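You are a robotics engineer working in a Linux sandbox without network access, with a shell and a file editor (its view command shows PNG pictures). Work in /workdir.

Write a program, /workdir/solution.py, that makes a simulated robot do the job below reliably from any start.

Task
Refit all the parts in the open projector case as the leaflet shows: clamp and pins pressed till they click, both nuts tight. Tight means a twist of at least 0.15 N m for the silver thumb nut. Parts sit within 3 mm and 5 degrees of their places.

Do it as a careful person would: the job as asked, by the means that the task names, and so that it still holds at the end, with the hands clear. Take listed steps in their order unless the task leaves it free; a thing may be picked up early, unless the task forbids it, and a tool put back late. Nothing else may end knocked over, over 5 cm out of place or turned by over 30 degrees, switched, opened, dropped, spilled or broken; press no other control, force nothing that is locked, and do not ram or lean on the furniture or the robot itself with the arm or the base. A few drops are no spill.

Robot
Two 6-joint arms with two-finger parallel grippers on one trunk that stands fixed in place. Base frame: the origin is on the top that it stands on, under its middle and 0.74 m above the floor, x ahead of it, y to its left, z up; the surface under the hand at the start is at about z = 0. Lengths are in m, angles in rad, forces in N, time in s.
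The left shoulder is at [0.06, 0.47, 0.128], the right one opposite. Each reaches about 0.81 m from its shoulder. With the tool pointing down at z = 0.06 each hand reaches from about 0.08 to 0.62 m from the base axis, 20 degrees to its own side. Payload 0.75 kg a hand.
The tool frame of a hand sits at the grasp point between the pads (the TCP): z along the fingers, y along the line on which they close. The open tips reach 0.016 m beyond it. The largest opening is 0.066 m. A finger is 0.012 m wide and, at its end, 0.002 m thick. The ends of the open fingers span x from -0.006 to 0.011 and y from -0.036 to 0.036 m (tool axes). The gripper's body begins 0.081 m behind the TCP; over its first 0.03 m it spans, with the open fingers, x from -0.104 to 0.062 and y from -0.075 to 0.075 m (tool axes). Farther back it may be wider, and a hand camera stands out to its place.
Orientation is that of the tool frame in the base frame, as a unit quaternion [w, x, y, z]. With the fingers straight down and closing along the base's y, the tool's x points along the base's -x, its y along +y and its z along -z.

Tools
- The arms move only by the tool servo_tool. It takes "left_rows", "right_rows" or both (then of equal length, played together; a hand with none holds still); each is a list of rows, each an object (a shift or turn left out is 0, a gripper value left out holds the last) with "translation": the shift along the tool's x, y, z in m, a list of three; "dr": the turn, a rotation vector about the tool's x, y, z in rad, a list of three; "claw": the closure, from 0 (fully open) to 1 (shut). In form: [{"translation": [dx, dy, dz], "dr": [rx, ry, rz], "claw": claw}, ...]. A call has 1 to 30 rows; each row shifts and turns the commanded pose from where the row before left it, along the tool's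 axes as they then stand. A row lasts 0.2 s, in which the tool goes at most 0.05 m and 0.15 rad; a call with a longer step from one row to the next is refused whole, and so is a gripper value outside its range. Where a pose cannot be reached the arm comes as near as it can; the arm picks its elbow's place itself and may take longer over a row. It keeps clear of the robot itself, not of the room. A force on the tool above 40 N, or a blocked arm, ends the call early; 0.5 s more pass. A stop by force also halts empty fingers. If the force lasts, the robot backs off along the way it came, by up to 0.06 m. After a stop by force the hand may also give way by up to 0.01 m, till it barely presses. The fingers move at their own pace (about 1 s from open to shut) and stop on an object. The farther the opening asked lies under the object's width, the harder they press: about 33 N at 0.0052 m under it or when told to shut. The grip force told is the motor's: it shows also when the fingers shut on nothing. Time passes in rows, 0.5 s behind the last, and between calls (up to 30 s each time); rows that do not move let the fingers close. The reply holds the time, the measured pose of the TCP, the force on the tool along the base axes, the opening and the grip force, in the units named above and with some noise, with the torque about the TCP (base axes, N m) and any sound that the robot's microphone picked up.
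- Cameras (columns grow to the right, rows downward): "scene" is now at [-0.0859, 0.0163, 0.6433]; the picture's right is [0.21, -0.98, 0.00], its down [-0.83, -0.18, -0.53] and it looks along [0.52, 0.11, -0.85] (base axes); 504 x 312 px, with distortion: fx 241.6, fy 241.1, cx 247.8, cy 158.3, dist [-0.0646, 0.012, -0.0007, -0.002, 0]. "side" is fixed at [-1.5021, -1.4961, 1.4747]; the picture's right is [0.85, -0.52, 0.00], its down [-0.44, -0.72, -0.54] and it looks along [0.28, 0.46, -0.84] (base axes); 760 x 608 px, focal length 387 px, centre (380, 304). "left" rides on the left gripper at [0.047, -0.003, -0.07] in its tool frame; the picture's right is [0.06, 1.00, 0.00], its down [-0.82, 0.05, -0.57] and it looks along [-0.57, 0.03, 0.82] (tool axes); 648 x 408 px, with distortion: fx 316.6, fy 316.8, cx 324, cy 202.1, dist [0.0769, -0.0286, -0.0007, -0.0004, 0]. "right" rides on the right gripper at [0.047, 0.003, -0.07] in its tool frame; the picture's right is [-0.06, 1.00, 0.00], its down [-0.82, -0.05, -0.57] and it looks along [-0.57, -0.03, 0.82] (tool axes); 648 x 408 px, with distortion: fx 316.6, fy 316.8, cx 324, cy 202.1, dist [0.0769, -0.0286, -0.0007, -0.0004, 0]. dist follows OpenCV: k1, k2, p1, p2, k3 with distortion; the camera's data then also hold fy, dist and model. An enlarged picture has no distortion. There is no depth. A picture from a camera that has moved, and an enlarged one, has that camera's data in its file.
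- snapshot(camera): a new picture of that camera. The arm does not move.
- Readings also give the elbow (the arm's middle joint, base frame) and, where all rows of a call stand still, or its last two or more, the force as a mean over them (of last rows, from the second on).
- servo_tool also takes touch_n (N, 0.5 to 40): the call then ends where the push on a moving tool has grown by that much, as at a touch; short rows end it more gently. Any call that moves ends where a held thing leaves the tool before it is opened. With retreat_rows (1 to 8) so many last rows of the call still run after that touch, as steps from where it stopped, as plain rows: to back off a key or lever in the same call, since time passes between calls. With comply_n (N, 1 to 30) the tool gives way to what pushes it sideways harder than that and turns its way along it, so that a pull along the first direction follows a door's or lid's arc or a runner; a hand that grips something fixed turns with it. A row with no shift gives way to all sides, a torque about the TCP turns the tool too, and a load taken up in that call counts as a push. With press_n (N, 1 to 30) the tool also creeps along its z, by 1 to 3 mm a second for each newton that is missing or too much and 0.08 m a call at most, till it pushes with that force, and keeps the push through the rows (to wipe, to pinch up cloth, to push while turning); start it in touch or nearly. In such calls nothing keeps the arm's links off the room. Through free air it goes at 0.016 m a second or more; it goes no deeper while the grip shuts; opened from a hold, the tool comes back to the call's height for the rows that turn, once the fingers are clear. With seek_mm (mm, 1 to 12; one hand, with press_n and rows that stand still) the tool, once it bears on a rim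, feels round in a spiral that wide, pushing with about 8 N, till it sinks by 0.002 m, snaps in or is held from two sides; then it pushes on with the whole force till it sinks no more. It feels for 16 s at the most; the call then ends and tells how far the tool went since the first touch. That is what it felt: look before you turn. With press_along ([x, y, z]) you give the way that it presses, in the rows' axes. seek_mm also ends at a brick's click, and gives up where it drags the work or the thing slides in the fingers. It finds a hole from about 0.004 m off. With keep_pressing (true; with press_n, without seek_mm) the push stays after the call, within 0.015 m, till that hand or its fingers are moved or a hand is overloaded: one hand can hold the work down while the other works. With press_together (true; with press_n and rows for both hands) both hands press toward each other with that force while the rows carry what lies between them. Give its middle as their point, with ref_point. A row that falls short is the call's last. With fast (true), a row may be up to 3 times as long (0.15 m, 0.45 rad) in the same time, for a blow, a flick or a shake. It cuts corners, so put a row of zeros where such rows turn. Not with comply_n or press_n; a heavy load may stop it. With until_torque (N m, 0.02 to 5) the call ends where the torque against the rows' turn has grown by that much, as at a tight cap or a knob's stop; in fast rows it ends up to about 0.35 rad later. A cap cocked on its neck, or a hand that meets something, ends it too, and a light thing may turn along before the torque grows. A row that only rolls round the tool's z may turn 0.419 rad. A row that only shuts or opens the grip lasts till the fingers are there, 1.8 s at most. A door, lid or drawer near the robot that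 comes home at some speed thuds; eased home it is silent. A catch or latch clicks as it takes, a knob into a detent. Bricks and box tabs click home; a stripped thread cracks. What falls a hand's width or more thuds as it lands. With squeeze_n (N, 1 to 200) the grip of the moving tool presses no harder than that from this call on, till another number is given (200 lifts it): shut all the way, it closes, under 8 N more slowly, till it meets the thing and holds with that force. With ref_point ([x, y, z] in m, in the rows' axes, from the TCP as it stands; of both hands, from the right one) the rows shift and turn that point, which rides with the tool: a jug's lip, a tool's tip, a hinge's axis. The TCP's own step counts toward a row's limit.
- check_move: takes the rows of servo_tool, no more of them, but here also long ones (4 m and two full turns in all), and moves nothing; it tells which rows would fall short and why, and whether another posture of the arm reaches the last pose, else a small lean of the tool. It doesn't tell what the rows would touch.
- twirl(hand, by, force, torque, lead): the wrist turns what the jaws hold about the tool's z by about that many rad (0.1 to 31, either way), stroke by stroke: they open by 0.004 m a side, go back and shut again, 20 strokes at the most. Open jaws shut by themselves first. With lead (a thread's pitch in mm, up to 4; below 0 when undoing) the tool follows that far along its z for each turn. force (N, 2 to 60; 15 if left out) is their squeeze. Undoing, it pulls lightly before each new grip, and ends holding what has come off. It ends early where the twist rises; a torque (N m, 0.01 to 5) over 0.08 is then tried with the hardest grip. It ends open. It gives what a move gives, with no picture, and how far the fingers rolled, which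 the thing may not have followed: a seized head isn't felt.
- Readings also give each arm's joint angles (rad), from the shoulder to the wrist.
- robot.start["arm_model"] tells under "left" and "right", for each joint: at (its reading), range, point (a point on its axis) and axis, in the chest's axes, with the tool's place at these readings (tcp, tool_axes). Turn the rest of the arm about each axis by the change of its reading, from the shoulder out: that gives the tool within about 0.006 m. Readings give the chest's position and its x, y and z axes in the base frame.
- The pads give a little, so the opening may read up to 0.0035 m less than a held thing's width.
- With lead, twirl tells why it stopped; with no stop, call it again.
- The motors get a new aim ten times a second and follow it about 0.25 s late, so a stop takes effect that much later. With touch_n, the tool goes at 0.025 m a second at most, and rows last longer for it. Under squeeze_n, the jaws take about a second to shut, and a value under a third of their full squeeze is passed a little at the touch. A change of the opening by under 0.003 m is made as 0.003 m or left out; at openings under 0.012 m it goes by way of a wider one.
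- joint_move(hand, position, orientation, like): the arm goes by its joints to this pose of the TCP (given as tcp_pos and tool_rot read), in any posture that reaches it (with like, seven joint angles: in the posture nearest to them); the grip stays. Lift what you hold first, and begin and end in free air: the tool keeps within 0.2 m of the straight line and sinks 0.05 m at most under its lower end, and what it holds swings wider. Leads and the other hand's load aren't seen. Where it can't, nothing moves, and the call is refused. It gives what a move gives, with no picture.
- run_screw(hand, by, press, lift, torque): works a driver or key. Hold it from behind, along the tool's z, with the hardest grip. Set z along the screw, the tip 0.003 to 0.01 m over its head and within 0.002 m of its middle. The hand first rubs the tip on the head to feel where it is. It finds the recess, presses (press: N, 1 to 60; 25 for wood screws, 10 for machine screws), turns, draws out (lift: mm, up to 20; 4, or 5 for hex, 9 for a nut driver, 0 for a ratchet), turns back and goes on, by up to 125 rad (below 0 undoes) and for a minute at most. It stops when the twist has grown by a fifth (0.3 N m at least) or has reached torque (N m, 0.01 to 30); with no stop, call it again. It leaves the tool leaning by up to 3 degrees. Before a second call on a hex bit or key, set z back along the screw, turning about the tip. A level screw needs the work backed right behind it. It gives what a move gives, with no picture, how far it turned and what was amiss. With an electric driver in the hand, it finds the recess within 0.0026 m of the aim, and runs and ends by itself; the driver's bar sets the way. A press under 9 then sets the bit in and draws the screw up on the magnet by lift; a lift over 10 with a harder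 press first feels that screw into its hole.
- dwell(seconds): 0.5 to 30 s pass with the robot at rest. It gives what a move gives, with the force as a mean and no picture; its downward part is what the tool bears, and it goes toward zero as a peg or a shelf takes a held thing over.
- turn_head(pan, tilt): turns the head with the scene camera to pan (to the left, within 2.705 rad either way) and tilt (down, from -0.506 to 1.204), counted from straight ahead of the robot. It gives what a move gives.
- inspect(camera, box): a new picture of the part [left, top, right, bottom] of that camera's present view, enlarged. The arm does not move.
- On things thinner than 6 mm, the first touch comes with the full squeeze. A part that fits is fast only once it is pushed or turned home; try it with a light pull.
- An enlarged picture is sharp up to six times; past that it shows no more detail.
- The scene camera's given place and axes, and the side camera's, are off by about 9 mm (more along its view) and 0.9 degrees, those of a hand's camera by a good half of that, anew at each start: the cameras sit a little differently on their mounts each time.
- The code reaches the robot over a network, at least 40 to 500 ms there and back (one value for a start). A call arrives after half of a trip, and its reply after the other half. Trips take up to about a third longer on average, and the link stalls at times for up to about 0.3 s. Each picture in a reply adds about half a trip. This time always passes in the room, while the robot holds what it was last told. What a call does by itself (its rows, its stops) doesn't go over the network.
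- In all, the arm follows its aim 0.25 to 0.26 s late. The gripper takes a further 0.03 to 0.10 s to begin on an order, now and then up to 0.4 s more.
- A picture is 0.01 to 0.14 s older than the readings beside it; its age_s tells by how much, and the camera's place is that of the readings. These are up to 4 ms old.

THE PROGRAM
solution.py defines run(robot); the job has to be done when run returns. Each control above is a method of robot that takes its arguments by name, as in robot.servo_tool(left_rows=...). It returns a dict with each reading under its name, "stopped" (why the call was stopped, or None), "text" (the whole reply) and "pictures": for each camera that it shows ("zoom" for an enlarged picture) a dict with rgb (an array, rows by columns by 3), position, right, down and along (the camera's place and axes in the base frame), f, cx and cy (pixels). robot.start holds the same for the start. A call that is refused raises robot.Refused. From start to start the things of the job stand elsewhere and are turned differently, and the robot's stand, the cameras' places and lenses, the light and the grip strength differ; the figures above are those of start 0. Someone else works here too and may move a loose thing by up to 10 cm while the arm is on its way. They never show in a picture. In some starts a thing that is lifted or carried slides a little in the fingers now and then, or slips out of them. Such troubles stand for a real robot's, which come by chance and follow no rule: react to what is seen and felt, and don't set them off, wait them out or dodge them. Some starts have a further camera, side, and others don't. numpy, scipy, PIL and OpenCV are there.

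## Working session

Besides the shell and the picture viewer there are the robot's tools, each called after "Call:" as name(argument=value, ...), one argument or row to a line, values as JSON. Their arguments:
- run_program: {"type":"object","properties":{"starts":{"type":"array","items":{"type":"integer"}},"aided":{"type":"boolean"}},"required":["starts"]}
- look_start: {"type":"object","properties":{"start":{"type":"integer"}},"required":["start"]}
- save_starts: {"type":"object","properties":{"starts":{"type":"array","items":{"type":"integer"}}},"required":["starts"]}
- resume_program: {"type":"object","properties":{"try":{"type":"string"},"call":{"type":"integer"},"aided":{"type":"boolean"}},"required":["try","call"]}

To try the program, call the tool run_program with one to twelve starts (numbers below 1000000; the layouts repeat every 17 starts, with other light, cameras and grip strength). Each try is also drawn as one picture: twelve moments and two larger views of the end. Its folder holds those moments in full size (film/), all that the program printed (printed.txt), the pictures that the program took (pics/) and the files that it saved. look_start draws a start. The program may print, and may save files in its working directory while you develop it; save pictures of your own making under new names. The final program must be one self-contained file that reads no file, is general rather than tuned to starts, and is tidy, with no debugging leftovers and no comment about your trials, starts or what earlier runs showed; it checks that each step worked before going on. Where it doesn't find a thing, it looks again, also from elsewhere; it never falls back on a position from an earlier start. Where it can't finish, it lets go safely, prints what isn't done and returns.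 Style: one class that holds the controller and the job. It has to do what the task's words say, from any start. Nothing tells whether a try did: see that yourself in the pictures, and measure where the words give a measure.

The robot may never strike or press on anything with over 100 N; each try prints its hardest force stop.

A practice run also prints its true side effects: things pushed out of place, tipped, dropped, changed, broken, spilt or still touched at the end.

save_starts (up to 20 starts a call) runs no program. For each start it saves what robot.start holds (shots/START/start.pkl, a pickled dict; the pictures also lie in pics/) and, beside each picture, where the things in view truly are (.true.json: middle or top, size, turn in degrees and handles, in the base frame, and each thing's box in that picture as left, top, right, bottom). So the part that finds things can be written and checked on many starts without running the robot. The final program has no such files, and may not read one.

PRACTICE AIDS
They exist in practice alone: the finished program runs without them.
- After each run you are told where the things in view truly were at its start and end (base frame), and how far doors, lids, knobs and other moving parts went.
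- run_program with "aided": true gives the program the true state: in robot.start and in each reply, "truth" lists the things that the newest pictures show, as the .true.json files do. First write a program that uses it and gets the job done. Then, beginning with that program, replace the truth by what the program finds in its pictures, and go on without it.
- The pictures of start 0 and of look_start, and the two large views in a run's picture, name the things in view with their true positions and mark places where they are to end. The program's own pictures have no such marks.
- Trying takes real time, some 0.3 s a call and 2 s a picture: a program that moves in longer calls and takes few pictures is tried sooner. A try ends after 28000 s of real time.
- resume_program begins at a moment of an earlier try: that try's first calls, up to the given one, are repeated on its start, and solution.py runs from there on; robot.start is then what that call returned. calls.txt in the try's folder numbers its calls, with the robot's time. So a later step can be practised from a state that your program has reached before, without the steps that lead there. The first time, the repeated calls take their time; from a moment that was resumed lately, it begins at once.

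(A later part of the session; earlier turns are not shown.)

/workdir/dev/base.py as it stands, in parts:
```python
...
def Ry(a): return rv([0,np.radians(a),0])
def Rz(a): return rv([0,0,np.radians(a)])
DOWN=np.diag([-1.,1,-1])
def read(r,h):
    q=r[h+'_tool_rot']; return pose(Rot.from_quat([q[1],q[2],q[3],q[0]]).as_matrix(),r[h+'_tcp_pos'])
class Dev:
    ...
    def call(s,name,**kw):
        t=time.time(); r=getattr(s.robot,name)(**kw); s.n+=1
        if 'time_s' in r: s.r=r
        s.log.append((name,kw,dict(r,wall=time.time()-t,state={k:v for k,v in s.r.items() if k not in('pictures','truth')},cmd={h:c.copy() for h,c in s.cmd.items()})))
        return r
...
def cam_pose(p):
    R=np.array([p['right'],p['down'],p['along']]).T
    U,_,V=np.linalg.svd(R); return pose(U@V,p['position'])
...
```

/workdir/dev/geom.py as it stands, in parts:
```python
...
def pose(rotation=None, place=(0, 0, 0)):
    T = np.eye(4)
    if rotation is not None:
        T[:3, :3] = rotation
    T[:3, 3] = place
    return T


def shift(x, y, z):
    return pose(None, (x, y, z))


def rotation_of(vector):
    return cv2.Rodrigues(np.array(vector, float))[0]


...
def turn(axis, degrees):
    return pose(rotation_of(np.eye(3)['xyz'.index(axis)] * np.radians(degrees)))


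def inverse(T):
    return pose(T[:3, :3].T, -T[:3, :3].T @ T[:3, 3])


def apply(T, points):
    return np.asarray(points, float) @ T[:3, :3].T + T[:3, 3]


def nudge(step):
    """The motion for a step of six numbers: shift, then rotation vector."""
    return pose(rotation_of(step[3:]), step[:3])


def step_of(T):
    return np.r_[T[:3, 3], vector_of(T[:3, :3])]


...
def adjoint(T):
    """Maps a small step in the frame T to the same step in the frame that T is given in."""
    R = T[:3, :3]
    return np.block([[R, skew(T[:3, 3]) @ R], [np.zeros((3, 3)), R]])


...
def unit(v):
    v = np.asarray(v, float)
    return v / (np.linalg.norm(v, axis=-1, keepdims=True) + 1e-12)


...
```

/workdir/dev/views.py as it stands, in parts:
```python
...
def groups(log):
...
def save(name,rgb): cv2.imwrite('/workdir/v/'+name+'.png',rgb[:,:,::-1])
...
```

Call:
run_program(
  starts=[6],
  aided=true,
)

```text
start 6: the program crashed; ended at 376 s after 321 calls; force stops 0; side effects: none; picture: runs/006_start6/film.png
truly, at the start (base frame, m): open projector case middle [0.35, 0.17, 0.038], turned -90.0 degrees; blue fresnel lens middle [0.245, 0.473, 0.034], turned -98.0 degrees; red heat glass middle [0.257, 0.56, 0.034], turned -98.0 degrees; green picture panel middle [0.239, 0.43, 0.034], turned -98.0 degrees; yellow fresnel lens middle [0.251, 0.517, 0.034], turned -98.0 degrees; orange folding mirror middle [0.33, 0.462, 0.034], turned -98.0 degrees; white air filter middle [0.342, 0.549, 0.033], turned -98.0 degrees; cooling fan middle [0.496, 0.585, 0.025], turned -48.0 degrees; brown power board middle [0.504, 0.486, 0.01], turned 84.0 degrees; finned lamp block middle [0.438, 0.418, 0.025], turned -106.0 degrees; light funnel middle [0.109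, 0.324, 0.024], turned 82.0 degrees; lens barrel middle [0.294, -0.057, 0.035], turned 36.0 degrees; optics cover middle [0.451, -0.064, 0.01], turned 93.0 degrees; green main board middle [0.436, -0.343, 0.009], turned -179.0 degrees; round speaker middle [0.519, 0.146, 0.012], turned -115.0 degrees; round speaker middle [0.628, -0.232, 0.012], turned -17.0 degrees
truly, at the end (base frame, m): open projector case middle [0.35, 0.17, 0.038], turned -90.0 degrees; blue fresnel lens middle [0.245, 0.473, 0.034], turned -98.0 degrees; red heat glass middle [0.257, 0.56, 0.034], turned -98.0 degrees; green picture panel middle [0.239, 0.43, 0.034], turned -98.0 degrees; yellow fresnel lens middle [0.251, 0.517, 0.034], turned -98.0 degrees; orange folding mirror middle [0.33, 0.462, 0.034], turned -98.0 degrees; white air filter middle [0.342, 0.549, 0.033], turned -98.0 degrees; cooling fan middle [0.496, 0.585, 0.025], turned -48.0 degrees; brown power board middle [0.504, 0.486, 0.01], turned 84.0 degrees; finned lamp block middle [0.435, 0.432, 0.025], turned -101.0 degrees; light funnel middle [0.109, 0.324, 0.024], turned 82.0 degrees; lens barrel middle [0.294, -0.057, 0.035], turned 36.0 degrees; optics cover middle [0.451, -0.064, 0.01], turned 93.0 degrees; green main board middle [0.436, -0.343, 0.009], turned -179.0 degrees; round speaker middle [0.519, 0.146, 0.012], turned -115.0 degrees; round speaker middle [0.628, -0.232, 0.012], turned -17.0 degrees
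)
main -81.33678234692458 55 short (array([ 48.2405,   5.388 , -39.0525]), array([ 9.3158,  2.0015, 20.4744]))
main -21.336782346924576 60 short (array([ 54.9135,   1.2511, -43.8438]), array([ 9.2492,  1.9762, 20.2736]))
main 58.66321765307542 60 short (array([ 64.5372,   9.3861, -47.2438]), array([ 9.0727,  2.2515, 20.4585]))
main 118.66321765307542 55 short (array([ 65.5714,  20.6977, -47.1525]), array([ 9.0323,  2.2336, 20.5091]))
speaker 22.73437047536164 85 short (array([-68.5216, -19.4822, -56.0232]), array([27.9371, -2.4948, 66.6804]))
speaker -77.26562952463836 55 short (array([-74.3067, -59.6462, -41.0525]), array([27.649 , -4.0527, 67.451 ]))
speaker -17.26562952463836 60 short (array([-43.6196, -53.6604, -49.9438]), array([27.4167, -4.4156, 67.3327]))
speaker 62.734370475361644 60 short (array([-34.7809, -23.9752, -64.0438]), array([27.7152, -1.4348, 59.0136]))
speaker 122.73437047536164 55 short (array([-64.1299, -22.7301, -70.5525]), array([19.62  ,  9.8603,  1.9973]))
clamp 82.75638630078576 85 short (array([-61.6751, -72.3006, 124.7768]), array([19.6646,  7.2015,  2.0098]))
clamp -17.243613699214237 55 short (array([-58.6796, -73.4607, 124.5475]), array([19.5373,  7.1932,  2.3019]))
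clamp 42.75638630078576 60 short (array([-59.2029, -72.0063, 115.6562]), array([19.6499,  7.1552,  2.292 ]))
clamp 122.75638630078576 60 short (array([-57.5245, -71.688 , 112.4562]), array([19.3713,  6.9719,  2.2718]))
clamp 182.75638630078578 55 short (array([-61.5152, -70.7899, 116.9475]), array([19.3835,  7.0982,  2.4135]))
Traceback (most recent call last):
  File "solution.py", line 31, in run
    view(h,name,p,base+az,el,0.17,rad)
    ~~~~^^^^^^^^^^^^^^^^^^^^^^^^^^^^^^
  File "solution.py", line 22, in view
    aim(h,p,rad); d.log[-1][2]['name']=name
    ~~~^^^^^^^^^
  File "solution.py", line 11, in aim
    r=d.call('inspect',camera=h,box=b); return r
  File "/workdir/dev/base.py", line 23, in call
    t=time.time(); r=getattr(s.robot,name)(**kw); s.n+=1
                     ~~~~~~~~~~~~~~~~~~~~~^^^^^^
Refused: the box must be [left, top, right, bottom]
```

```bash
cd /workdir/dev; cat > t6.py <<'E'
from bundle import *
from scipy.optimize import least_squares
log=pickle.load(open('../runs/005_start6/log.pkl','rb'))
st=log[0][2]
def home(h):
    am=st['arm_model'][h]; idx=[0,1,3,4,5,6]
    P=np.array(am['point'])[idx]*1000+np.array(st['chest position'])*1000; A=unit(np.array(am['axis'])[idx]); q=np.array(am['at'])[idx]
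    U,_,Vt=np.linalg.svd(np.array(am['tool_axes']).T); T=pose(U@Vt,np.array(am['tcp'])*1000+np.array(st['chest position'])*1000)
    for j in range(6):
        M=shift(*P[j])@pose(rotation_of(-A[j]*q[j]))@shift(*-P[j])
        P[j+1:]=apply(M,P[j+1:]); A[j+1:]=A[j+1:]@M[:3,:3].T; T=M@T
    return P,A,T
for h in ('left','right'):
    P,A,T=home(h); print(P.round(1),A.round(3),T.round(3),sep='\n')
P,A,T0=home('left')
def fk(q):
    M=np.eye(4); Ms=[]
    for j in range(6):
        M=M@shift(*P[j])@pose(rotation_of(A[j]*q[j]))@shift(*-P[j]); Ms.append(M)
    return M@T0,Ms
def rd(r):
    T=read(r,'left'); T[:3,3]*=1000; return T
for n,k,r in log[:60]:
    if n=='servo_tool':
        q=np.array(r['left_joint angles'])[[0,1,3,4,5,6]]; e=step_of(inverse(rd(r))@fk(q)[0]); print(e[:3].round(2),np.degrees(e[3:]).round(2))
for s in range(8):
    d=pickle.load(open(f'../shots/{s}/start.pkl','rb'))
    for h in ('left','right'):
        M=inv(read(d,h))@cam_pose(d['pictures'][h]); print(s,h,(M[:3,3]*1000).round(1),np.degrees(lg(M[:3,:3])).round(2),d['pictures'][h]['f'],d['pictures'][h]['rgb'].shape,d['arm_model'][h]['point'][1],end=' | ')
    print(d['pictures']['scene']['f'],d['pictures']['scene']['rgb'].shape,d['pictures']['scene']['position'])
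E
python3 t6.py; head -30 ../runs/006_start6/printed.txt | cut -c1-150
```

```text
[[ 60.  469.9  80.1]
 [ 60.  469.9 128.1]
 [119.6 469.9 428.2]
 [119.6 469.9 628.2]
 [119.6 469.9 728.2]
 [119.5 469.9 832.9]]
[[ 0.  0. -1.]
 [ 0.  1.  0.]
 [ 0.  1.  0.]
 [ 0. -0. -1.]
 [-0.  1. -0.]
 [-0.  0. -1.]]
[[  1.      0.001  -0.001 119.518]
 [ -0.001   1.     -0.    469.937]
 [  0.001   0.      1.    927.869]
 [  0.      0.      0.      1.   ]]
[[  60.  -470.1   80.1]
 [  60.  -470.1  128.1]
 [ 119.6 -470.1  428.1]
 [ 119.5 -470.1  628.1]
 [ 119.6 -470.1  728.2]
 [ 119.6 -470.1  832.9]]
[[ 0.  0.  1.]
 [ 0.  1.  0.]
 [ 0.  1. -0.]
 [ 0.  0.  1.]
 [ 0.  1. -0.]
 [-0.  0.  1.]]
[[   1.      -0.001   -0.001  119.526]
 [   0.001    1.       0.    -470.074]
 [   0.001   -0.       1.     927.871]
 [   0.       0.       0.       1.   ]]
[ 0.41 -0.27 -0.58] [ 0.   -0.03  0.1 ]
[-0.07 -0.26 -0.55] [ 0.04 -0.03  0.1 ]
[ 0.32 -0.56  0.08] [-0.04 -0.07  0.02]
[ 0.25 -0.19 -0.31] [ 0.07 -0.06  0.05]
[ 0.15  0.43 -0.39] [-0.08 -0.02 -0.1 ]
[-0.53  0.05 -0.18] [-0.03  0.05 -0.01]
[0.54 0.19 0.09] [ 0.01 -0.01 -0.02]
0 left [ 47.1  -2.2 -70.8] [-27.92 -26.4   83.62] 316.6 (408, 648, 3) [0.06, 0.47, 0.0] | 0 right [ 47.8   3.8 -70.4] [-26.78 -28.47  90.19] 316.6 (408, 648, 3) [0.06, -0.47, 0.0] | 241.6 (312, 504, 3) [-0.0859  0.0163  0.6433]
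1 left [ 48.1  -2.6 -70.9] [-28.21 -26.4   83.56] 316.6 (408, 648, 3) [0.06, 0.47, 0.0] | 1 right [ 48.2   1.5 -70.4] [-27.01 -28.48  90.19] 316.6 (408, 648, 3) [0.06, -0.47, 0.0] | 233.3 (312, 504, 3) [-0.0854  0.03    0.6483]
2 left [ 46.4  -2.7 -70.7] [-28.07 -26.45  83.69] 316.6 (408, 648, 3) [0.06, 0.47, 0.0] | 2 right [ 47.    3.8 -70.1] [-26.83 -28.58  90.19] 316.6 (408, 648, 3) [0.06, -0.47, 0.0] | 211.2 (312, 504, 3) [-0.0928  0.0262  0.6397]
3 left [ 47.6  -3.4 -71.1] [-28.   -26.36  83.61] 316.6 (408, 648, 3) [0.06, 0.47, 0.0] | 3 right [ 46.    1.8 -70.4] [-26.85 -28.41  90.28] 316.6 (408, 648, 3) [0.06, -0.47, 0.0] | 234.4 (312, 504, 3) [-0.0968  0.0142  0.6334]
4 left [ 47.  -2. -71.] [-28.08 -26.57  83.6 ] 316.6 (408, 648, 3) [0.06, 0.47, 0.0] | 4 right [ 48.6   3.4 -70.2] [-26.91 -28.61  90.2 ] 316.6 (408, 648, 3) [0.06, -0.47, 0.0] | 233.4 (312, 504, 3) [-0.0936  0.0246  0.6384]
5 left [ 48.   -3.  -70.8] [-28.12 -26.51  83.69] 316.6 (408, 648, 3) [0.06, 0.47, 0.0] | 5 right [ 47.2   1.7 -70.2] [-26.86 -28.52  90.26] 316.6 (408, 648, 3) [0.06, -0.47, 0.0] | 260.4 (312, 504, 3) [-0.085   0.0109  0.6433]
6 left [ 46.9  -2.8 -70.6] [-27.96 -26.47  83.71] 316.6 (408, 648, 3) [0.06, 0.47, 0.0] | 6 right [ 47.    3.8 -70.3] [-26.75 -28.45  90.33] 316.6 (408, 648, 3) [0.06, -0.47, 0.0] | 273.1 (312, 504, 3) [-0.0806  0.0115  0.6481]
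7 left [ 46.6  -3.1 -70.1] [-28.   -26.54  83.63] 316.6 (408, 648, 3) [0.06, 0.47, 0.0] | 7 right [ 46.    3.3 -70.3] [-26.74 -28.57  90.18] 316.6 (408, 648, 3) [0.06, -0.47, 0.0] | 245.8 (312, 504, 3) [-0.1005  0.0334  0.6362]
STOPPED stopped in row 3 (left hand): the arm was blocked (upper arm on something outside); the commanded pose is now the measured one
funnel -21.447400871152055 65 short (array([23.8051, -2.076 , -1.7227]), array([ 5.9663, 10.9274,  1.8807]))
funnel 28.552599128847945 60 short (array([24.1372, -1.5928, -0.2086]), array([ 6.2013, 10.8782,  1.8914]))
funnel 68.55259912884794 55 short (array([26.1128, -2.3918, -4.4096]), array([ 6.1721, 10.8336,  1.9331]))
lamp -7.832795566234641 85 short (array([ 17.4957,   8.8789, -64.863 ]), array([ 5.7498, 11.3883,  1.7826]))
lamp -107.83279556623464 55 short (array([ 13.7233,  10.5875, -56.3096]), array([ 6.1456, 11.1321,  2.045 ]))
lamp -47.832795566234644 60 short (array([ 15.0257,   9.8094, -51.2086]), array([ 5.6618, 11.2154,  1.7143]))
lamp 32.167204433765356 60 short (array([ 14.5716,  10.617 , -54.9086]), array([ 5.8681, 11.314 ,  1.5649]))
lamp 92.16720443376536 55 short (array([ 14.7138,  11.6912, -59.7096]), array([ 5.9733, 11.2579,  1.6003]))
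power 2.0638197284569637 85 short (array([  8.4174,  15.6064, -68.163 ]), array([ 5.6638, 11.6186,  1.4179]))
power -97.93618027154304 55 short (array([  7.4974,  16.0616, -60.1096]), array([ 6.0338, 11.2576,  1.7532]))
power -37.93618027154304 60 short (array([  7.2099,  14.0233, -59.6086]), array([ 5.7759, 11.608 ,  1.7473]))
power 42.06381972845696 60 short (array([  9.3141,  13.0923, -60.3086]), array([ 5.6787, 11.4168,  1.3849]))
power 102.06381972845696 55 short (array([  7.1836,  14.8178, -65.5096]), array([ 5.9572, 11.4898,  1.6786]))
fan 14.775900444230823 85 short (array([ 17.3951,  -9.5795, -52.363 ]), array([ 6.0558, 11.0937,  0.19  ]))
fan -85.22409955576917 55 short (array([ 24.7665, -41.4333, -41.0096]), array([ 5.5615, 10.9584, -2.1891]))
fan -25.22409955576918 60 short (array([ 20.8332, -16.1621, -48.1086]), array([ 5.8932, 10.9043, -4.5311]))
fan 54.77590044423082 60 short (array([  9.7013,  10.9479, -49.4086]), array([ 5.9215, 11.1108,  1.7022]))
fan 114.77590044423083 55 short (array([  9.8448,  13.0838, -55.5096]), array([ 6.0031, 11.1729,  1.7138]))
mirror -1.697156189600274 85 short (array([ 15.4326,   7.7671, -41.363 ]), array([ 6.4096, 12.0101,  1.6663]))
mirror -101.69715618960028 55 short (array([ 16.0747,   7.778 , -29.4096]), array([ 6.0275, 11.0885,  1.5392]))
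mirror -41.69715618960027 60 short (array([ 17.2274,   5.8075, -29.5086]), array([ 5.9069, 11.4661,  1.6584]))
mirror 38.30284381039973 60 short (array([ 17.8264,   5.4499, -30.1086]), array([ 6.0324, 11.1493,  1.3852]))
mirror 98.30284381039972 55 short (array([ 17.267 ,   6.5902, -35.2096]), array([ 6.1181, 11.1337,  1.3491]))
filter 15.649782400807673 85 short (array([ 15.3065,   4.9712, -27.663 ]), array([ 5.8403, 10.8916,  1.2953]))
filter -24.350217599192327 60 short (array([ 15.1149,   4.9311, -21.2086]), array([ 5.7714, 11.3848,  1.4758]))
filter 55.64978240080767 60 short (array([ 16.0441,   5.5778, -24.4086]), array([ 5.8455, 10.9733,  1.6437]))
filter 115.64978240080768 55 short (array([ 14.91  ,   5.9256, -30.1096]), array([ 6.1187, 11.1826,  1.342 ]))
green -12.596573235818491 85 short (array([ 19.4309,   3.8669, -24.063 ]), array([ 6.3363, 11.5157,  1.3093]))
green 87.4034267641815 55 short (array([ 19.9239,   4.2525, -20.6096]), array([ 6.1614, 10.7652,  1.366 ]))
```

```bash
cd /workdir/dev; cat > kin.py <<'E'
from geom import *


# ---------------------------------------------------------------- the arms

def arm_of(description, chest):
    """An arm's axes with all joints at zero, from the robot's description of it."""
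    used = [i for i, axis in enumerate(description['axis']) if np.any(axis)]
    points = (np.array(description['point'])[used] + chest) * 1000
    axes, angles = unit(np.array(description['axis'])[used]), np.array(description['at'])[used]
    tool = shift(*(np.array(description['tcp']) + chest) * 1000)
    for j in range(6):
        back = shift(*points[j]) @ pose(rotation_of(-axes[j] * angles[j])) @ shift(*-points[j])
        points[j + 1:], axes[j + 1:], tool = apply(back, points[j + 1:]), axes[j + 1:] @ back[:3, :3].T, back @ tool
    return Record(used=used, signs=np.round(axes.sum(1)), limits=np.array(description['range'])[used],
                  shoulder=points[1], upper=points[2] - points[1], fore=points[4, 2] - points[2, 2],
                  reach=tool[2, 3] - points[4, 2])


def links(arm, q):
    """The frames behind each of the six joints; the last one stands at the TCP."""
    offsets = (arm.shoulder, (0, 0, 0), arm.upper, (0, 0, arm.fore), (0, 0, 0), (0, 0, arm.reach))
    T, frames = np.eye(4), []
    for offset, axis, value in zip(offsets, (2, 1, 1, 2, 1, 2), q * arm.signs):
        c, s, (i, j) = np.cos(value), np.sin(value), ((axis + 1) % 3, (axis + 2) % 3)
        joint = shift(*offset)
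        joint[i, i], joint[i, j], joint[j, i], joint[j, j] = c, -s, s, c
        T = T @ joint
        frames.append(T)
    return frames


def jacobian(arm, q):
    """The tool's step, in its own frame, for a turn of each joint."""
    frames = links(arm, q)
    back = inverse(frames[5])
    return np.array([adjoint(back @ T)[:, 3 + axis] for T, axis in zip(frames, (2, 1, 1, 2, 1, 2))]).T * arm.signs


def joints_for(arm, T, near=None):
    """Joint angles, elbow up, for a tool pose: those next to `near`, else with the wrist unflipped.
    They may lie beyond the limits; None if the pose is out of reach."""
    x, y, z = T[:3, 3] - arm.reach * T[:3, 2] - arm.shoulder
    out, upper = np.hypot(x, y), np.hypot(*arm.upper[::2])
    bend = (out ** 2 + z ** 2 - upper ** 2 - arm.fore ** 2) / (2 * upper * arm.fore)
    if abs(bend) >= 1:
        return None
    bend, kink, waist = np.arccos(bend), np.arctan2(*arm.upper[::2]), np.arctan2(y, x)
    lean = np.arctan2(out, z) - np.arctan2(arm.fore * np.sin(bend), upper + arm.fore * np.cos(bend))
    R = rotation_of((0, -lean - bend, 0)) @ rotation_of((0, 0, -waist)) @ T[:3, :3]
    q = np.array([waist, lean - kink, bend + kink, np.arctan2(R[1, 2], R[0, 2]), np.arccos(np.clip(R[2, 2], -1, 1)),
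                  np.arctan2(R[2, 1], -R[2, 0])]) * arm.signs
    if near is None:
        return q
    options = [near + (p - near + np.pi) % (2 * np.pi) - np.pi
               for p in (q, q * (1, 1, 1, 1, -1, 1) + (0, 0, 0, np.pi, 0, np.pi))]
    return min(options, key=lambda p: np.abs(p - near).sum())


def gravity_loads(arm, q):
    """Rough torques of the arm's own weight about its joints, in N m."""
    frames = links(arm, q)
    masses = ((1, arm.upper * (0.3, 0, 0.7), 0.8), (2, (0, 0, 120), 0.7), (3, (0, 0, -30), 0.4),
              (5, (-5, 0, -110), 0.9))
    loads = np.zeros(6)
    for link, centre, mass in masses:
        place = apply(frames[link], centre)
        for j, axis in enumerate((2, 1, 1, 2, 1, 2)[:link + 1]):
            lever = place - frames[j][:3, 3]
            loads[j] += (lever[0] * frames[j][1, axis] - lever[1] * frames[j][0, axis]) * mass * 0.00981
    return loads * arm.signs
E
cat >> views.py <<'E'
import geom as Gm, kin as K
def rd(r,h):
    T=read(r,h); T[:3,3]*=1000; return T
def arms(st): return {h:K.arm_of(st['arm_model'][h],np.array(st['chest position'])) for h in ('left','right')}
def qof(arm,r,h): return K.joints_for(arm,rd(r,h),np.array(r[h+'_joint angles'])[arm.used])
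E
cat > t7.py <<'E'
from bundle import *
from scipy.optimize import least_squares
log=pickle.load(open('../runs/005_start6/log.pkl','rb'))
st=log[0][2]; arm=arms(st)['left']; print(arm)
Gs=groups(log); W=pose(Rz(-90),[350,170,0]); P,poses=pickle.load(open('casefit.pkl','rb'))
D=[]
for g,Tc in list(zip(Gs,poses))[1:]:
    r=g[0][1]; q=qof(arm,r['state'],'left'); C=cam_pose(r['pictures']['zoom']); C[:3,3]*=1000
    Ctrue=W@shift(0,0,2)@inverse(Tc)@inverse(W)@C
    M=inverse(rd(r['state'],'left'))@C
    cm=r['cmd']['left'].copy(); cm[:3,3]*=1000
    qc=K.joints_for(arm,cm,q)
    D.append((q,Ctrue,M,K.gravity_loads(arm,q),qc-q)); print(q.round(2),D[-1][3].round(2),step_of(inverse(D[0][2])@M).round(4),(np.degrees(qc-q)).round(2) if len(D)<13 else '')
M0=D[0][2]
def res(x,mode):
    out=[]
    for q,Ct,M,g,e in D:
        dq=x[:6]+x[18:24]*g*(mode>0)+x[24:30]*np.tanh(g/0.03)*(mode>1)+x[30:36]*q*(mode>2)
        C=nudge(x[12:18])@K.links(arm,q+dq)[5]@M0@nudge(x[6:12])
        out.append(step_of(inverse(Ct)@C)/[.3,.3,.3,.002,.002,.002])
    return np.r_[np.ravel(out),x[:6]/.05,x[6:12]/[5,5,5,.01,.01,.01],x[12:18]/[3,3,1,.001,.001,.01],x[18:24]/.03,x[24:30]/.01,x[30:36]/.01]
for mode in (0,1,2,3):
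    o=least_squares(res,np.zeros(36),args=(mode,)); x=o.x; e=o.fun[:6*len(D)].reshape(-1,6)*[.3,.3,.3,.115,.115,.115]
    print(mode,'rms',np.sqrt((e**2).mean(0)).round(2)); print(' off',np.degrees(x[:6]).round(2),'mount',x[6:9].round(1),np.degrees(x[9:12]).round(2),'base',x[12:15].round(1),np.degrees(x[15:18]).round(2),'\n sag',np.degrees(x[18:24]).round(2),'lash',np.degrees(x[24:30]).round(2),'gain',x[30:].round(4))
print(e.round(2))
E
python3 t7.py
```

```text
namespace(used=[0, 1, 3, 4, 5, 6], signs=array([-1.,  1.,  1., -1.,  1., -1.]), limits=array([[-3.0543,  3.0543],
       [-1.8151,  1.2217],
       [ 0.0349,  3.1067],
       [-3.0543,  3.0543],
       [-1.8326,  2.1991],
       [-3.0543,  3.0543]]), shoulder=array([ 60. , 469.9, 128.1]), upper=array([ 59.5531,  -0.0083, 300.0727]), fore=np.float64(299.9808963551903), reach=np.float64(199.7157406496642))
[1.   0.38 1.47 0.21 1.45 0.96] [-0.    8.25  4.27 -0.12 -0.1  -0.  ] [0. 0. 0. 0. 0. 0.] [-0.09 -0.41  0.02  0.84 -0.1  -0.22]
[ 0.74 -0.    1.99  0.17  1.36  0.68] [-0.    5.31  4.   -0.09 -0.14 -0.  ] [-0.0969  0.1825  0.4014  0.0008 -0.0005 -0.0008] [-0.42 -0.67  0.15  0.51 -0.27 -0.67]
[0.55 0.24 1.65 0.13 1.48 0.53] [-0.    7.24  4.16 -0.08 -0.14 -0.  ] [-0.3429 -0.0735  0.2303 -0.0013  0.0002 -0.0007] [ 0.12  0.36  0.    0.38 -0.65 -0.14]
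[0.83 0.62 1.06 0.18 1.65 0.82] [-0.    9.8   4.39 -0.11 -0.12 -0.  ] [ 0.1725  0.2163 -0.0182 -0.0006 -0.0021 -0.0011] [-0.21 -0.39  0.36  0.81 -0.56 -0.15]
[ 0.8   0.01  1.99 -0.19  1.36 -0.71] [-0.    5.35  4.    0.11 -0.14  0.  ] [ 0.39   -0.8187 -0.0777 -0.0003 -0.0009 -0.0014] [-0.47 -1.33  0.91  0.28 -0.6  -0.71]
[ 0.59  0.26  1.64 -0.22  1.4  -0.92] [-0.    7.4   4.19  0.13 -0.1   0.  ] [ 0.5466 -0.4005 -0.0077 -0.0006 -0.0007 -0.0007] [-0.19  0.08 -0.65  0.22  0.2  -0.58]
[ 0.83  0.6   1.1  -0.19  1.65 -0.74] [-0.    9.68  4.37  0.12 -0.13 -0.  ] [ 0.6164 -0.7417  0.1107 -0.002  -0.0011 -0.0006] [-0.18 -0.34  0.22  0.6  -0.5  -0.16]
[ 1.02  0.37  1.5  -0.15  1.53 -0.53] [-0.    8.13  4.17  0.09 -0.16  0.  ] [ 0.3416 -0.8865 -0.3455 -0.0007 -0.0003 -0.0001] [ 0.08 -2.18  1.35  0.64 -0.83  0.05]
[ 0.6   0.24  1.68 -0.25  1.11 -2.1 ] [-0.    7.38  4.32  0.13  0.06  0.  ] [-0.0989 -1.3157 -0.4241 -0.0014 -0.0008 -0.0009] [-0.47 -1.45  0.95  0.47 -1.51 -0.63]
[ 0.72  0.52  1.22 -0.25  1.29 -2.02] [-0.    9.45  4.54  0.15  0.07  0.  ] [ 0.1271 -1.167  -0.1135 -0.0021 -0.0008 -0.0022] [-0.08 -0.06 -0.01  0.45 -0.23  0.08]
[ 1.02  0.38  1.5  -0.28  1.25 -1.69] [-0.    8.33  4.34  0.16  0.    0.  ] [ 0.0309 -1.3631 -0.214  -0.0015 -0.0013 -0.0021] [-0.24 -1.94  0.58  0.46  0.04 -0.2 ]
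[ 0.96  0.04  1.96 -0.29  1.11 -1.7 ] [-0.    5.74  4.15  0.15  0.01  0.  ] [ 0.0254 -1.3522 -0.279  -0.002  -0.     -0.002 ] [-0.52 -1.46  0.31  0.61 -0.03 -0.91]
[ 0.88  0.26  1.65 -0.04  0.99 -3.06] [-0.    7.61  4.44  0.02  0.15  0.  ] [-0.6557 -0.9607 -0.2235 -0.0011  0.0014 -0.0021] 
[ 1.14  0.34  1.53 -0.11  1.04 -2.76] [-0.    8.21  4.47  0.06  0.14  0.  ] [-0.7125 -0.9529 -0.27   -0.0017  0.0003 -0.001 ] 
[ 1.28 -0.05  2.07 -0.17  0.91 -2.57] [-0.    5.13  4.2   0.08  0.12  0.  ] [-0.7789 -0.9581 -0.1714 -0.0016  0.001  -0.0016] 
[ 0.89 -0.17  2.19 -0.05  0.87 -3.03] [-0.    4.27  4.22  0.02  0.15  0.  ] [-0.5786 -1.0416 -0.1803 -0.0026 -0.     -0.0012] 
0 rms [0.17 0.25 0.19 0.1  0.06 0.04]
 off [ 0.58  0.34 -0.53 -2.61  1.62  1.57] mount [ 2.8 -3.3  6.9] [ 0.25 -0.41 -0.4 ] base [ 0.8 -1.3 -0.3] [ 0.13 -0.07 -0.32] 
 sag [0. 0. 0. 0. 0. 0.] lash [0. 0. 0. 0. 0. 0.] gain [0. 0. 0. 0. 0. 0.]
1 rms [0.17 0.25 0.19 0.09 0.06 0.04]
 off [ 0.58  0.42 -0.67 -2.62  1.55  1.58] mount [ 2.8 -3.2  6.6] [ 0.26 -0.41 -0.4 ] base [ 0.8 -1.2 -0.2] [ 0.13 -0.07 -0.32] 
 sag [ 0.   -0.01  0.04  0.1  -0.01  0.05] lash [0. 0. 0. 0. 0. 0.] gain [0. 0. 0. 0. 0. 0.]
2 rms [0.16 0.25 0.19 0.09 0.06 0.04]
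 off [ 0.58  0.41 -0.68 -2.62  1.54  1.58] mount [ 2.8 -3.1  6.5] [ 0.26 -0.42 -0.4 ] base [ 0.8 -1.2 -0.2] [ 0.13 -0.07 -0.32] 
 sag [ 0.   -0.01  0.05 -0.19  0.09  0.04] lash [ 0.    0.02 -0.03  0.04 -0.02  0.15] gain [0. 0. 0. 0. 0. 0.]
3 rms [0.14 0.21 0.21 0.08 0.05 0.05]
 off [ 0.74  0.57 -0.82 -2.63  1.7   1.56] mount [ 2.8 -2.9  5.9] [ 0.26 -0.41 -0.4 ] base [ 0.7 -0.8 -0.3] [ 0.12 -0.07 -0.27] 
 sag [-0.   -0.01  0.06 -0.41 -0.28 -0.  ] lash [-0.    0.02 -0.03  0.03 -0.02 -0.01] gain [-0.0026 -0.0015  0.0001 -0.0012 -0.0028 -0.0003]
[[ 0.12  0.   -0.01  0.04 -0.   -0.08]
 [-0.11 -0.45 -0.13 -0.2  -0.01  0.06]
 [ 0.07  0.16  0.11  0.14  0.02  0.05]
 [-0.14 -0.16 -0.08 -0.01  0.09  0.01]
 [ 0.21  0.09 -0.07 -0.04 -0.02  0.01]
 [ 0.1  -0.4   0.35 -0.06 -0.13 -0.01]
 [-0.14  0.17  0.07  0.07  0.   -0.02]
 [ 0.2   0.29  0.02  0.04 -0.03 -0.08]
 [-0.28 -0.15  0.54 -0.1   0.01  0.03]
 [ 0.02  0.17 -0.11  0.01  0.06  0.11]
 [ 0.12  0.22 -0.29  0.01  0.07 -0.  ]
 [ 0.16 -0.14 -0.34  0.02 -0.02  0.  ]
 [-0.17 -0.09  0.09 -0.09 -0.01  0.07]
 [-0.15  0.14 -0.18  0.06  0.05 -0.03]
 [ 0.01  0.14  0.06  0.11 -0.09 -0.07]
 [-0.03  0.02 -0.06 -0.    0.01 -0.03]]
```

```bash
cd /workdir/dev; cat > dev2.py <<'E'
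from views import *
from geom import *
class Dev2(Dev):
    def __init__(s,robot):
        super().__init__(robot); s.arm=arms(robot.start); s.qc={h:qof(s.arm[h],s.r,h) for h in s.arm}
        s.TC={}
        for h in s.arm:
            C=cam_pose(robot.start['pictures'][h]); C[:3,3]*=1000; s.TC[h]=inverse(rd(s.r,h))@C
    def q(s,h): return qof(s.arm[h],s.r,h)
    def fk(s,h,q): return K.links(s.arm[h],q)[5]
    def ik(s,h,T):
        a=s.arm[h]; q=K.joints_for(a,T,np.array([0,0,1.5,0,1.5,0]))
        if q is None or (q<a.limits[:,0]+.08).any() or (q>a.limits[:,1]-.08).any() or q[1]<-0.45 or q[4]<0.25: return None
        return q
    def goq(s,h,q,claw=None,hold=0,speed=1,**kw):
        q0=s.qc[h]; n=1
        while True:
            Ts=[s.fk(h,q0+(q-q0)*i/n) for i in range(n+1)]; st=np.array([step_of(inverse(a)@b) for a,b in zip(Ts,Ts[1:])])
            if np.linalg.norm(st[:,:3],axis=1).max()<45*speed and np.linalg.norm(st[:,3:],axis=1).max()<.14*speed: break
            n+=1
        rows=[{'translation':(x[:3]/1000).tolist(),'dr':x[3:].tolist(),**({} if claw is None else {'claw':claw})} for x in st]+[{'translation':[0,0,0]}]*hold
        s.qc[h]=q.copy()
        for i in range(0,len(rows),30):
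            r=s.call('servo_tool',**{h+'_rows':rows[i:i+30]},**kw); s.log[-1][2]['qc']=q.copy()
            if r['stopped']: print('STOPPED',r['stopped']); s.qc[h]=s.q(h); break
        return r
    def go(s,h,T,**kw):
        q=s.ik(h,T)
        if q is None: return None
        return s.goq(h,q,**kw)
    def aim(s,h,p,rad,cam=None):
        q=apply(inverse(rd(s.r,h)@s.TC[h]),p); u=q[:2]/q[2]*316+[324,202]; w=rad/q[2]*316
        b=[int(np.clip(x,0,m)) for x,m in zip([u[0]-w*1.5,u[1]-w,u[0]+w*1.5,u[1]+w],(648,408,648,408))]
        return s.call('inspect',camera=h,box=b)
D4=pose(DOWN)
E
cd ..; cat > solution.py <<'E'
import sys; sys.path.insert(0,'/workdir/dev')
from dev2 import *
def run(robot):
    d=Dev2(robot)
    try: job(d)
    finally: d.save()
def job(d):
    def view(h,name,p,az,el,dist,rad):
        a=np.radians(el); dirn=Rz(az)@[np.cos(a),0,-np.sin(a)]
        R=Rz(az)@DOWN@Ry(el-74)
        T=pose(R,np.array(p)-dist*dirn-R@d.TC[h][:3,3])
        if T[2,3]<100: T[:3,3]-=dirn*(100-T[2,3])/np.sin(a)
        if d.ik(h,T) is None: print('skip',name,az,el); return
        d.go(h,T,hold=2)
        d.aim(h,p,rad); d.log[-1][2]['name']=name
    L=[('lamp',(438,418,25),50),('power',(504,486,10),48),('fan',(496,585,25),48),('mirror',(330,462,34),55),('filter',(342,549,33),48),('green',(239,430,34),48),('red',(257,560,34),48)]
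    R=[('barrel',(294,-57,35),70),('clamp',(128,65,8),55),('nut',(135,-70,5),28),('cover',(451,-64,10),75),('pin',(412,-172,7),26),('speaker',(628,-232,12),35),('main',(436,-343,9),58)]
    for h,parts in (('left',L),('right',R)):
        for name,p,rad in parts:
            sh=np.array([60,470 if h=='left' else -470]); base=np.degrees(np.arctan2(*(np.array(p[:2])-sh)[::-1]))
            for az,el in [(0,88),(-35,58),(-90,58),(-150,62),(-35,75),(35,58),(90,58),(150,62)]:
                view(h,name,p,base+az,el,170,rad)
        d.go(h,shift(300,470 if h=='left' else -470,250)@D4)
    for az,el in ((-60,88),(-120,70),(-170,65),(-60,75),(0,70),(40,65)):
        view('left','funnel',(109,324,24),az,el,190,50)
    d.go('left',shift(300,200,220)@D4)
    # gripper from the scene camera
    for yaw in (0,-90,-135,-45,30):
        for claw in (0,):
            if d.go('left',shift(300,120,250)@turn('z',yaw)@D4@turn('y',-20),claw=claw,hold=2):
                d.call('inspect',camera='scene',box=[110,0,330,140]); d.log[-1][2]['name']='grip'
    d.go('left',shift(250,0,130)@D4)
    for claw in (0,0.3,0.6,0.8,0.9,1):
        d.call('servo_tool',left_rows=[{'claw':claw}]+[{}]*3); print(claw,d.r['left_finger_gap'],d.r['left_gripper_force'])
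        d.call('inspect',camera='left',box=[0,0,648,408]); d.log[-1][2]['name']='fingers'
    rng=np.random.default_rng(0)
    for T in (shift(350,150,200)@D4,shift(400,450,200)@D4):
        d.go('left',T,claw=0); q0=d.qc['left'].copy(); off=np.zeros(6)
        for i in range(70):
            off=off*0.9+rng.normal(size=6)*rng.choice([0.15,0.4,1.2],6)
            d.goq('left',q0+np.radians(off)); d.log[-1][2]['name']='fric'
E
```

```text
(no output)
```

Call:
run_program(
  starts=[6],
  aided=true,
)

```text
start 6: the program ran to its end; ended at 515 s after 359 calls; force stops 1, the hardest at 40 N; side effects: none; picture: runs/007_start6/film.png
truly, at the start (base frame, m): open projector case middle [0.35, 0.17, 0.038], turned -90.0 degrees; blue fresnel lens middle [0.245, 0.473, 0.034], turned -98.0 degrees; red heat glass middle [0.257, 0.56, 0.034], turned -98.0 degrees; green picture panel middle [0.239, 0.43, 0.034], turned -98.0 degrees; yellow fresnel lens middle [0.251, 0.517, 0.034], turned -98.0 degrees; orange folding mirror middle [0.33, 0.462, 0.034], turned -98.0 degrees; white air filter middle [0.342, 0.549, 0.033], turned -98.0 degrees; cooling fan middle [0.496, 0.585, 0.025], turned -48.0 degrees; brown power board middle [0.504, 0.486, 0.01], turned 84.0 degrees; finned lamp block middle [0.438, 0.418, 0.025], turned -106.0 degrees; light funnel middle [0.109, 0.324, 0.024], turned 82.0 degrees; lens barrel middle [0.294, -0.057, 0.035], turned 36.0 degrees; optics cover middle [0.451, -0.064, 0.01], turned 93.0 degrees; green main board middle [0.436, -0.343, 0.009], turned -179.0 degrees; round speaker middle [0.519, 0.146, 0.012], turned -115.0 degrees; round speaker middle [0.628, -0.232, 0.012], turned -17.0 degrees
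truly, at the end (base frame, m): open projector case middle [0.35, 0.17, 0.038], turned -90.0 degrees; blue fresnel lens middle [0.245, 0.473, 0.034], turned -98.0 degrees; red heat glass middle [0.257, 0.56, 0.034], turned -98.0 degrees; green picture panel middle [0.239, 0.43, 0.034], turned -98.0 degrees; yellow fresnel lens middle [0.251, 0.517, 0.034], turned -98.0 degrees; orange folding mirror middle [0.33, 0.462, 0.034], turned -98.0 degrees; white air filter middle [0.342, 0.549, 0.033], turned -98.0 degrees; cooling fan middle [0.496, 0.585, 0.025], turned -48.0 degrees; brown power board middle [0.504, 0.486, 0.01], turned 84.0 degrees; finned lamp block middle [0.438, 0.418, 0.025], turned -106.0 degrees; light funnel middle [0.109, 0.324, 0.024], turned 82.0 degrees; lens barrel middle [0.294, -0.057, 0.035], turned 36.0 degrees; optics cover middle [0.451, -0.064, 0.01], turned 93.0 degrees; green main board middle [0.436, -0.343, 0.009], turned -179.0 degrees; round speaker middle [0.519, 0.146, 0.012], turned -115.0 degrees; round speaker middle [0.628, -0.232, 0.012], turned -17.0 degrees
STOPPED stopped in row 7 (left hand): the arm was blocked; the commanded pose is now the measured one
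skip green -47.5965732358185 58
skip green -47.5965732358185 75
skip green 22.403426764181503 58
skip green 77.4034267641815 58
skip red -10.446576916570478 58
STOPPED stopped in row 9 (left hand): the force on the tool passed its limit at 40 N (the readings are from after the stop); the commanded pose is now the measured one
skip red 59.55342308342952 58
skip clamp 82.75638630078578 88
skip clamp -67.24361369921422 62
skip clamp 232.75638630078578 62
skip cover 46.078212345527106 88
skip cover -103.9217876544729 62
skip cover 196.0782123455271 62
skip speaker 22.734370475361644 88
skip speaker -67.26562952463836 58
skip speaker -127.26562952463836 62
skip speaker -12.265629524638356 75
skip speaker 112.73437047536164 58
skip speaker 172.73437047536163 62
skip funnel -120 70
skip funnel -170 65
skip funnel -60 75
skip funnel 0 70
skip funnel 40 65
0 0.0659 0.0
0.3 0.0461 0.1
0.6 0.0259 0.1
0.8 0.0131 0.0
0.9 0.0061 0.1
1 0.0 25.8
```

```bash
cd /workdir/dev; cat >> views.py <<'E'
def montage(ims,cols,w=None,name='a'):
    if w: ims=[cv2.resize(i,(w,int(w*ims[0].shape[0]/ims[0].shape[1])),interpolation=cv2.INTER_AREA if w<i.shape[1] else cv2.INTER_CUBIC) for i in ims]
    ims=list(ims)
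    while len(ims)%cols: ims.append(np.zeros_like(ims[0]))
    save(name,np.vstack([np.hstack(ims[i:i+cols]) for i in range(0,len(ims),cols)]))
def named(log,name): return [r for n,k,r in log if r.get('name')==name]
def bright(im,g=0.6): return (255*(im/255.)**g).astype(np.uint8)
E
python3 -c "
from views import *
log=pickle.load(open('../runs/007_start6/log.pkl','rb'))
montage([bright(r['pictures']['zoom']['rgb']) for r in named(log,'grip')]+[bright(named(log,'fingers')[i]['pictures']['zoom']['rgb']) for i in (0,1,3,5)],3,600)
for n,k,r in log:
    if r.get('stopped'): print(r['stopped'],r['left_tcp_pos'],r['left_tool_rot'],r['left_joint angles'],r['left_elbow'],r['left_ft_force'])
"
```

```text
stopped in row 7 (left hand): the arm was blocked; the commanded pose is now the measured one [0.4917, 0.5798, 0.1128] [0.105, 0.497, 0.858, -0.078] [-0.365, 0.328, 0.0, 1.538, 0.272, 1.276, -1.496] [0.2032, 0.525, 0.3931] [4.5, 1.3, 1.7]
stopped in row 9 (left hand): the force on the tool passed its limit at 40 N (the readings are from after the stop); the commanded pose is now the measured one [0.261, 0.5575, 0.1264] [0.001, 0.202, 0.973, -0.117] [-0.564, -0.295, 0.0, 2.246, 0.173, 1.356, -1.023] [0.0347, 0.454, 0.4321] [-0.1, -0.3, -0.2]
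```

View /workdir/v/a.png

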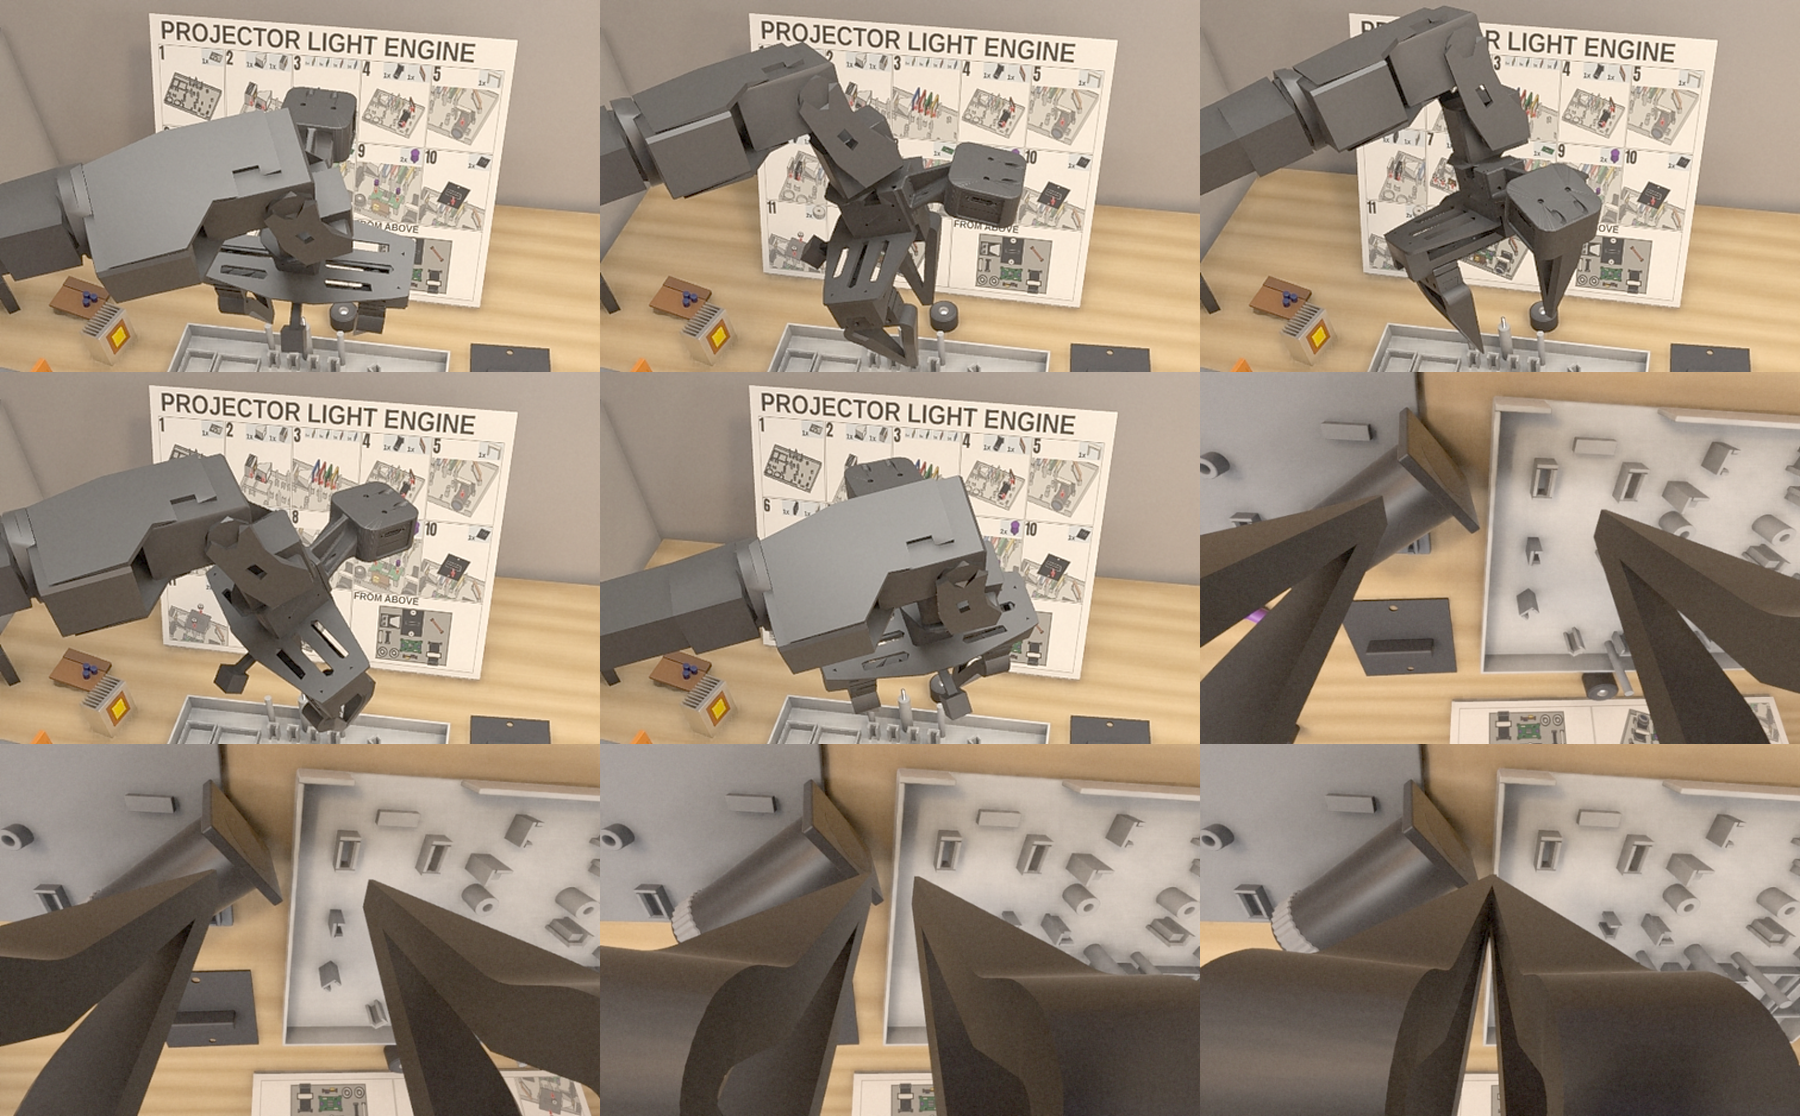

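```bash
cd /workdir/dev; python3 -c "
from views import *
log=pickle.load(open('../runs/007_start6/log.pkl','rb'))
def g(n,ii): 
    l=named(log,n); print(n,len(l)); return [bright(l[i]['pictures']['zoom']['rgb'],.75) for i in ii if i<len(l)]
montage(g('lamp',(0,2,5,7))+g('power',(0,2,5,7))+g('fan',(0,2,3,6))+g('mirror',(2,6))+g('filter',(2,6))+g('green',(0,1,2,3)),4,480)
"
cat > t8.py <<'E'
from bundle import *
import sys
log=pickle.load(open(sys.argv[1],'rb'))
arm=arms(log[0][2])['left']; L=named(log,'fric')
Q=np.array([qof(arm,r,'left') for r in L]); C=np.array([r['qc'] for r in L])
tau=[]
for r,q in zip(L,Q):
    R=rd(r,'left')[:3,:3]; J=K.jacobian(arm,q); tau.append(J.T@np.r_[R.T@r['left_ft_force']/1000,R.T@r['left_moment']])
tau=np.array(tau)
im=np.full((900,1800,3),255,np.uint8)
for j in range(6):
    for k,sl in enumerate((slice(0,70),slice(70,140))):
        e=np.degrees(C-Q)[sl,j]; dq=np.degrees(np.diff(Q[sl,j])); t=tau[sl,j]
        a,b=np.polyfit(np.radians(e),t,1); print(j,'k %.1f'%-a,'bias %.2f'%np.degrees(-b/a),'res %.3f'%np.std(t-a*np.radians(e)-b),'e range',e.min().round(2),e.max().round(2),'tau',t.min().round(2),t.max().round(2))
        for x,y in zip(dq,e[1:]-np.degrees(-b/a)):
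            cv2.circle(im,(int(j%3*600+300+x*100),int(j//3*450+225-y*150)),3,(255*k,0,255-255*k),-1)
    cv2.line(im,(j%3*600,j//3*450+225),(j%3*600+590,j//3*450+225),(0,0,0)); cv2.line(im,(j%3*600+300,j//3*450),(j%3*600+300,j//3*450+440),(0,0,0))
save('b',cv2.resize(im,None,fx=.66,fy=.66,interpolation=cv2.INTER_AREA))
E
python3 t8.py ../runs/007_start6/log.pkl
```

```text
lamp 8
power 8
fan 8
mirror 8
filter 8
green 4
0 k 12.0 bias -0.13 res 0.206 e range -0.51 0.29 tau -0.41 0.44
0 k 13.9 bias -0.17 res 0.213 e range -0.56 0.12 tau -0.52 0.7
1 k 16.4 bias 0.13 res 0.496 e range -1.87 0.17 tau -1.02 1.32
1 k 34.9 bias -0.39 res 0.425 e range -1.48 0.06 tau -0.78 1.1
2 k 114.3 bias 0.12 res 1.170 e range -0.62 0.8 tau -2.29 2.63
2 k 153.0 bias 0.27 res 0.733 e range -0.31 0.94 tau -2.23 1.72
3 k 14.2 bias 0.62 res 0.091 e range 0.13 1.03 tau -0.22 0.27
3 k 9.4 bias 0.42 res 0.127 e range -0.03 0.79 tau -0.31 0.37
4 k 42.4 bias -0.42 res 0.888 e range -0.82 0.28 tau -1.73 1.37
4 k 47.8 bias -0.57 res 0.599 e range -0.83 0.12 tau -1.42 1.16
5 k 1.3 bias 0.02 res 0.020 e range -0.62 0.45 tau -0.05 0.04
5 k 1.8 bias -0.32 res 0.019 e range -0.55 0.23 tau -0.07 0.04
```

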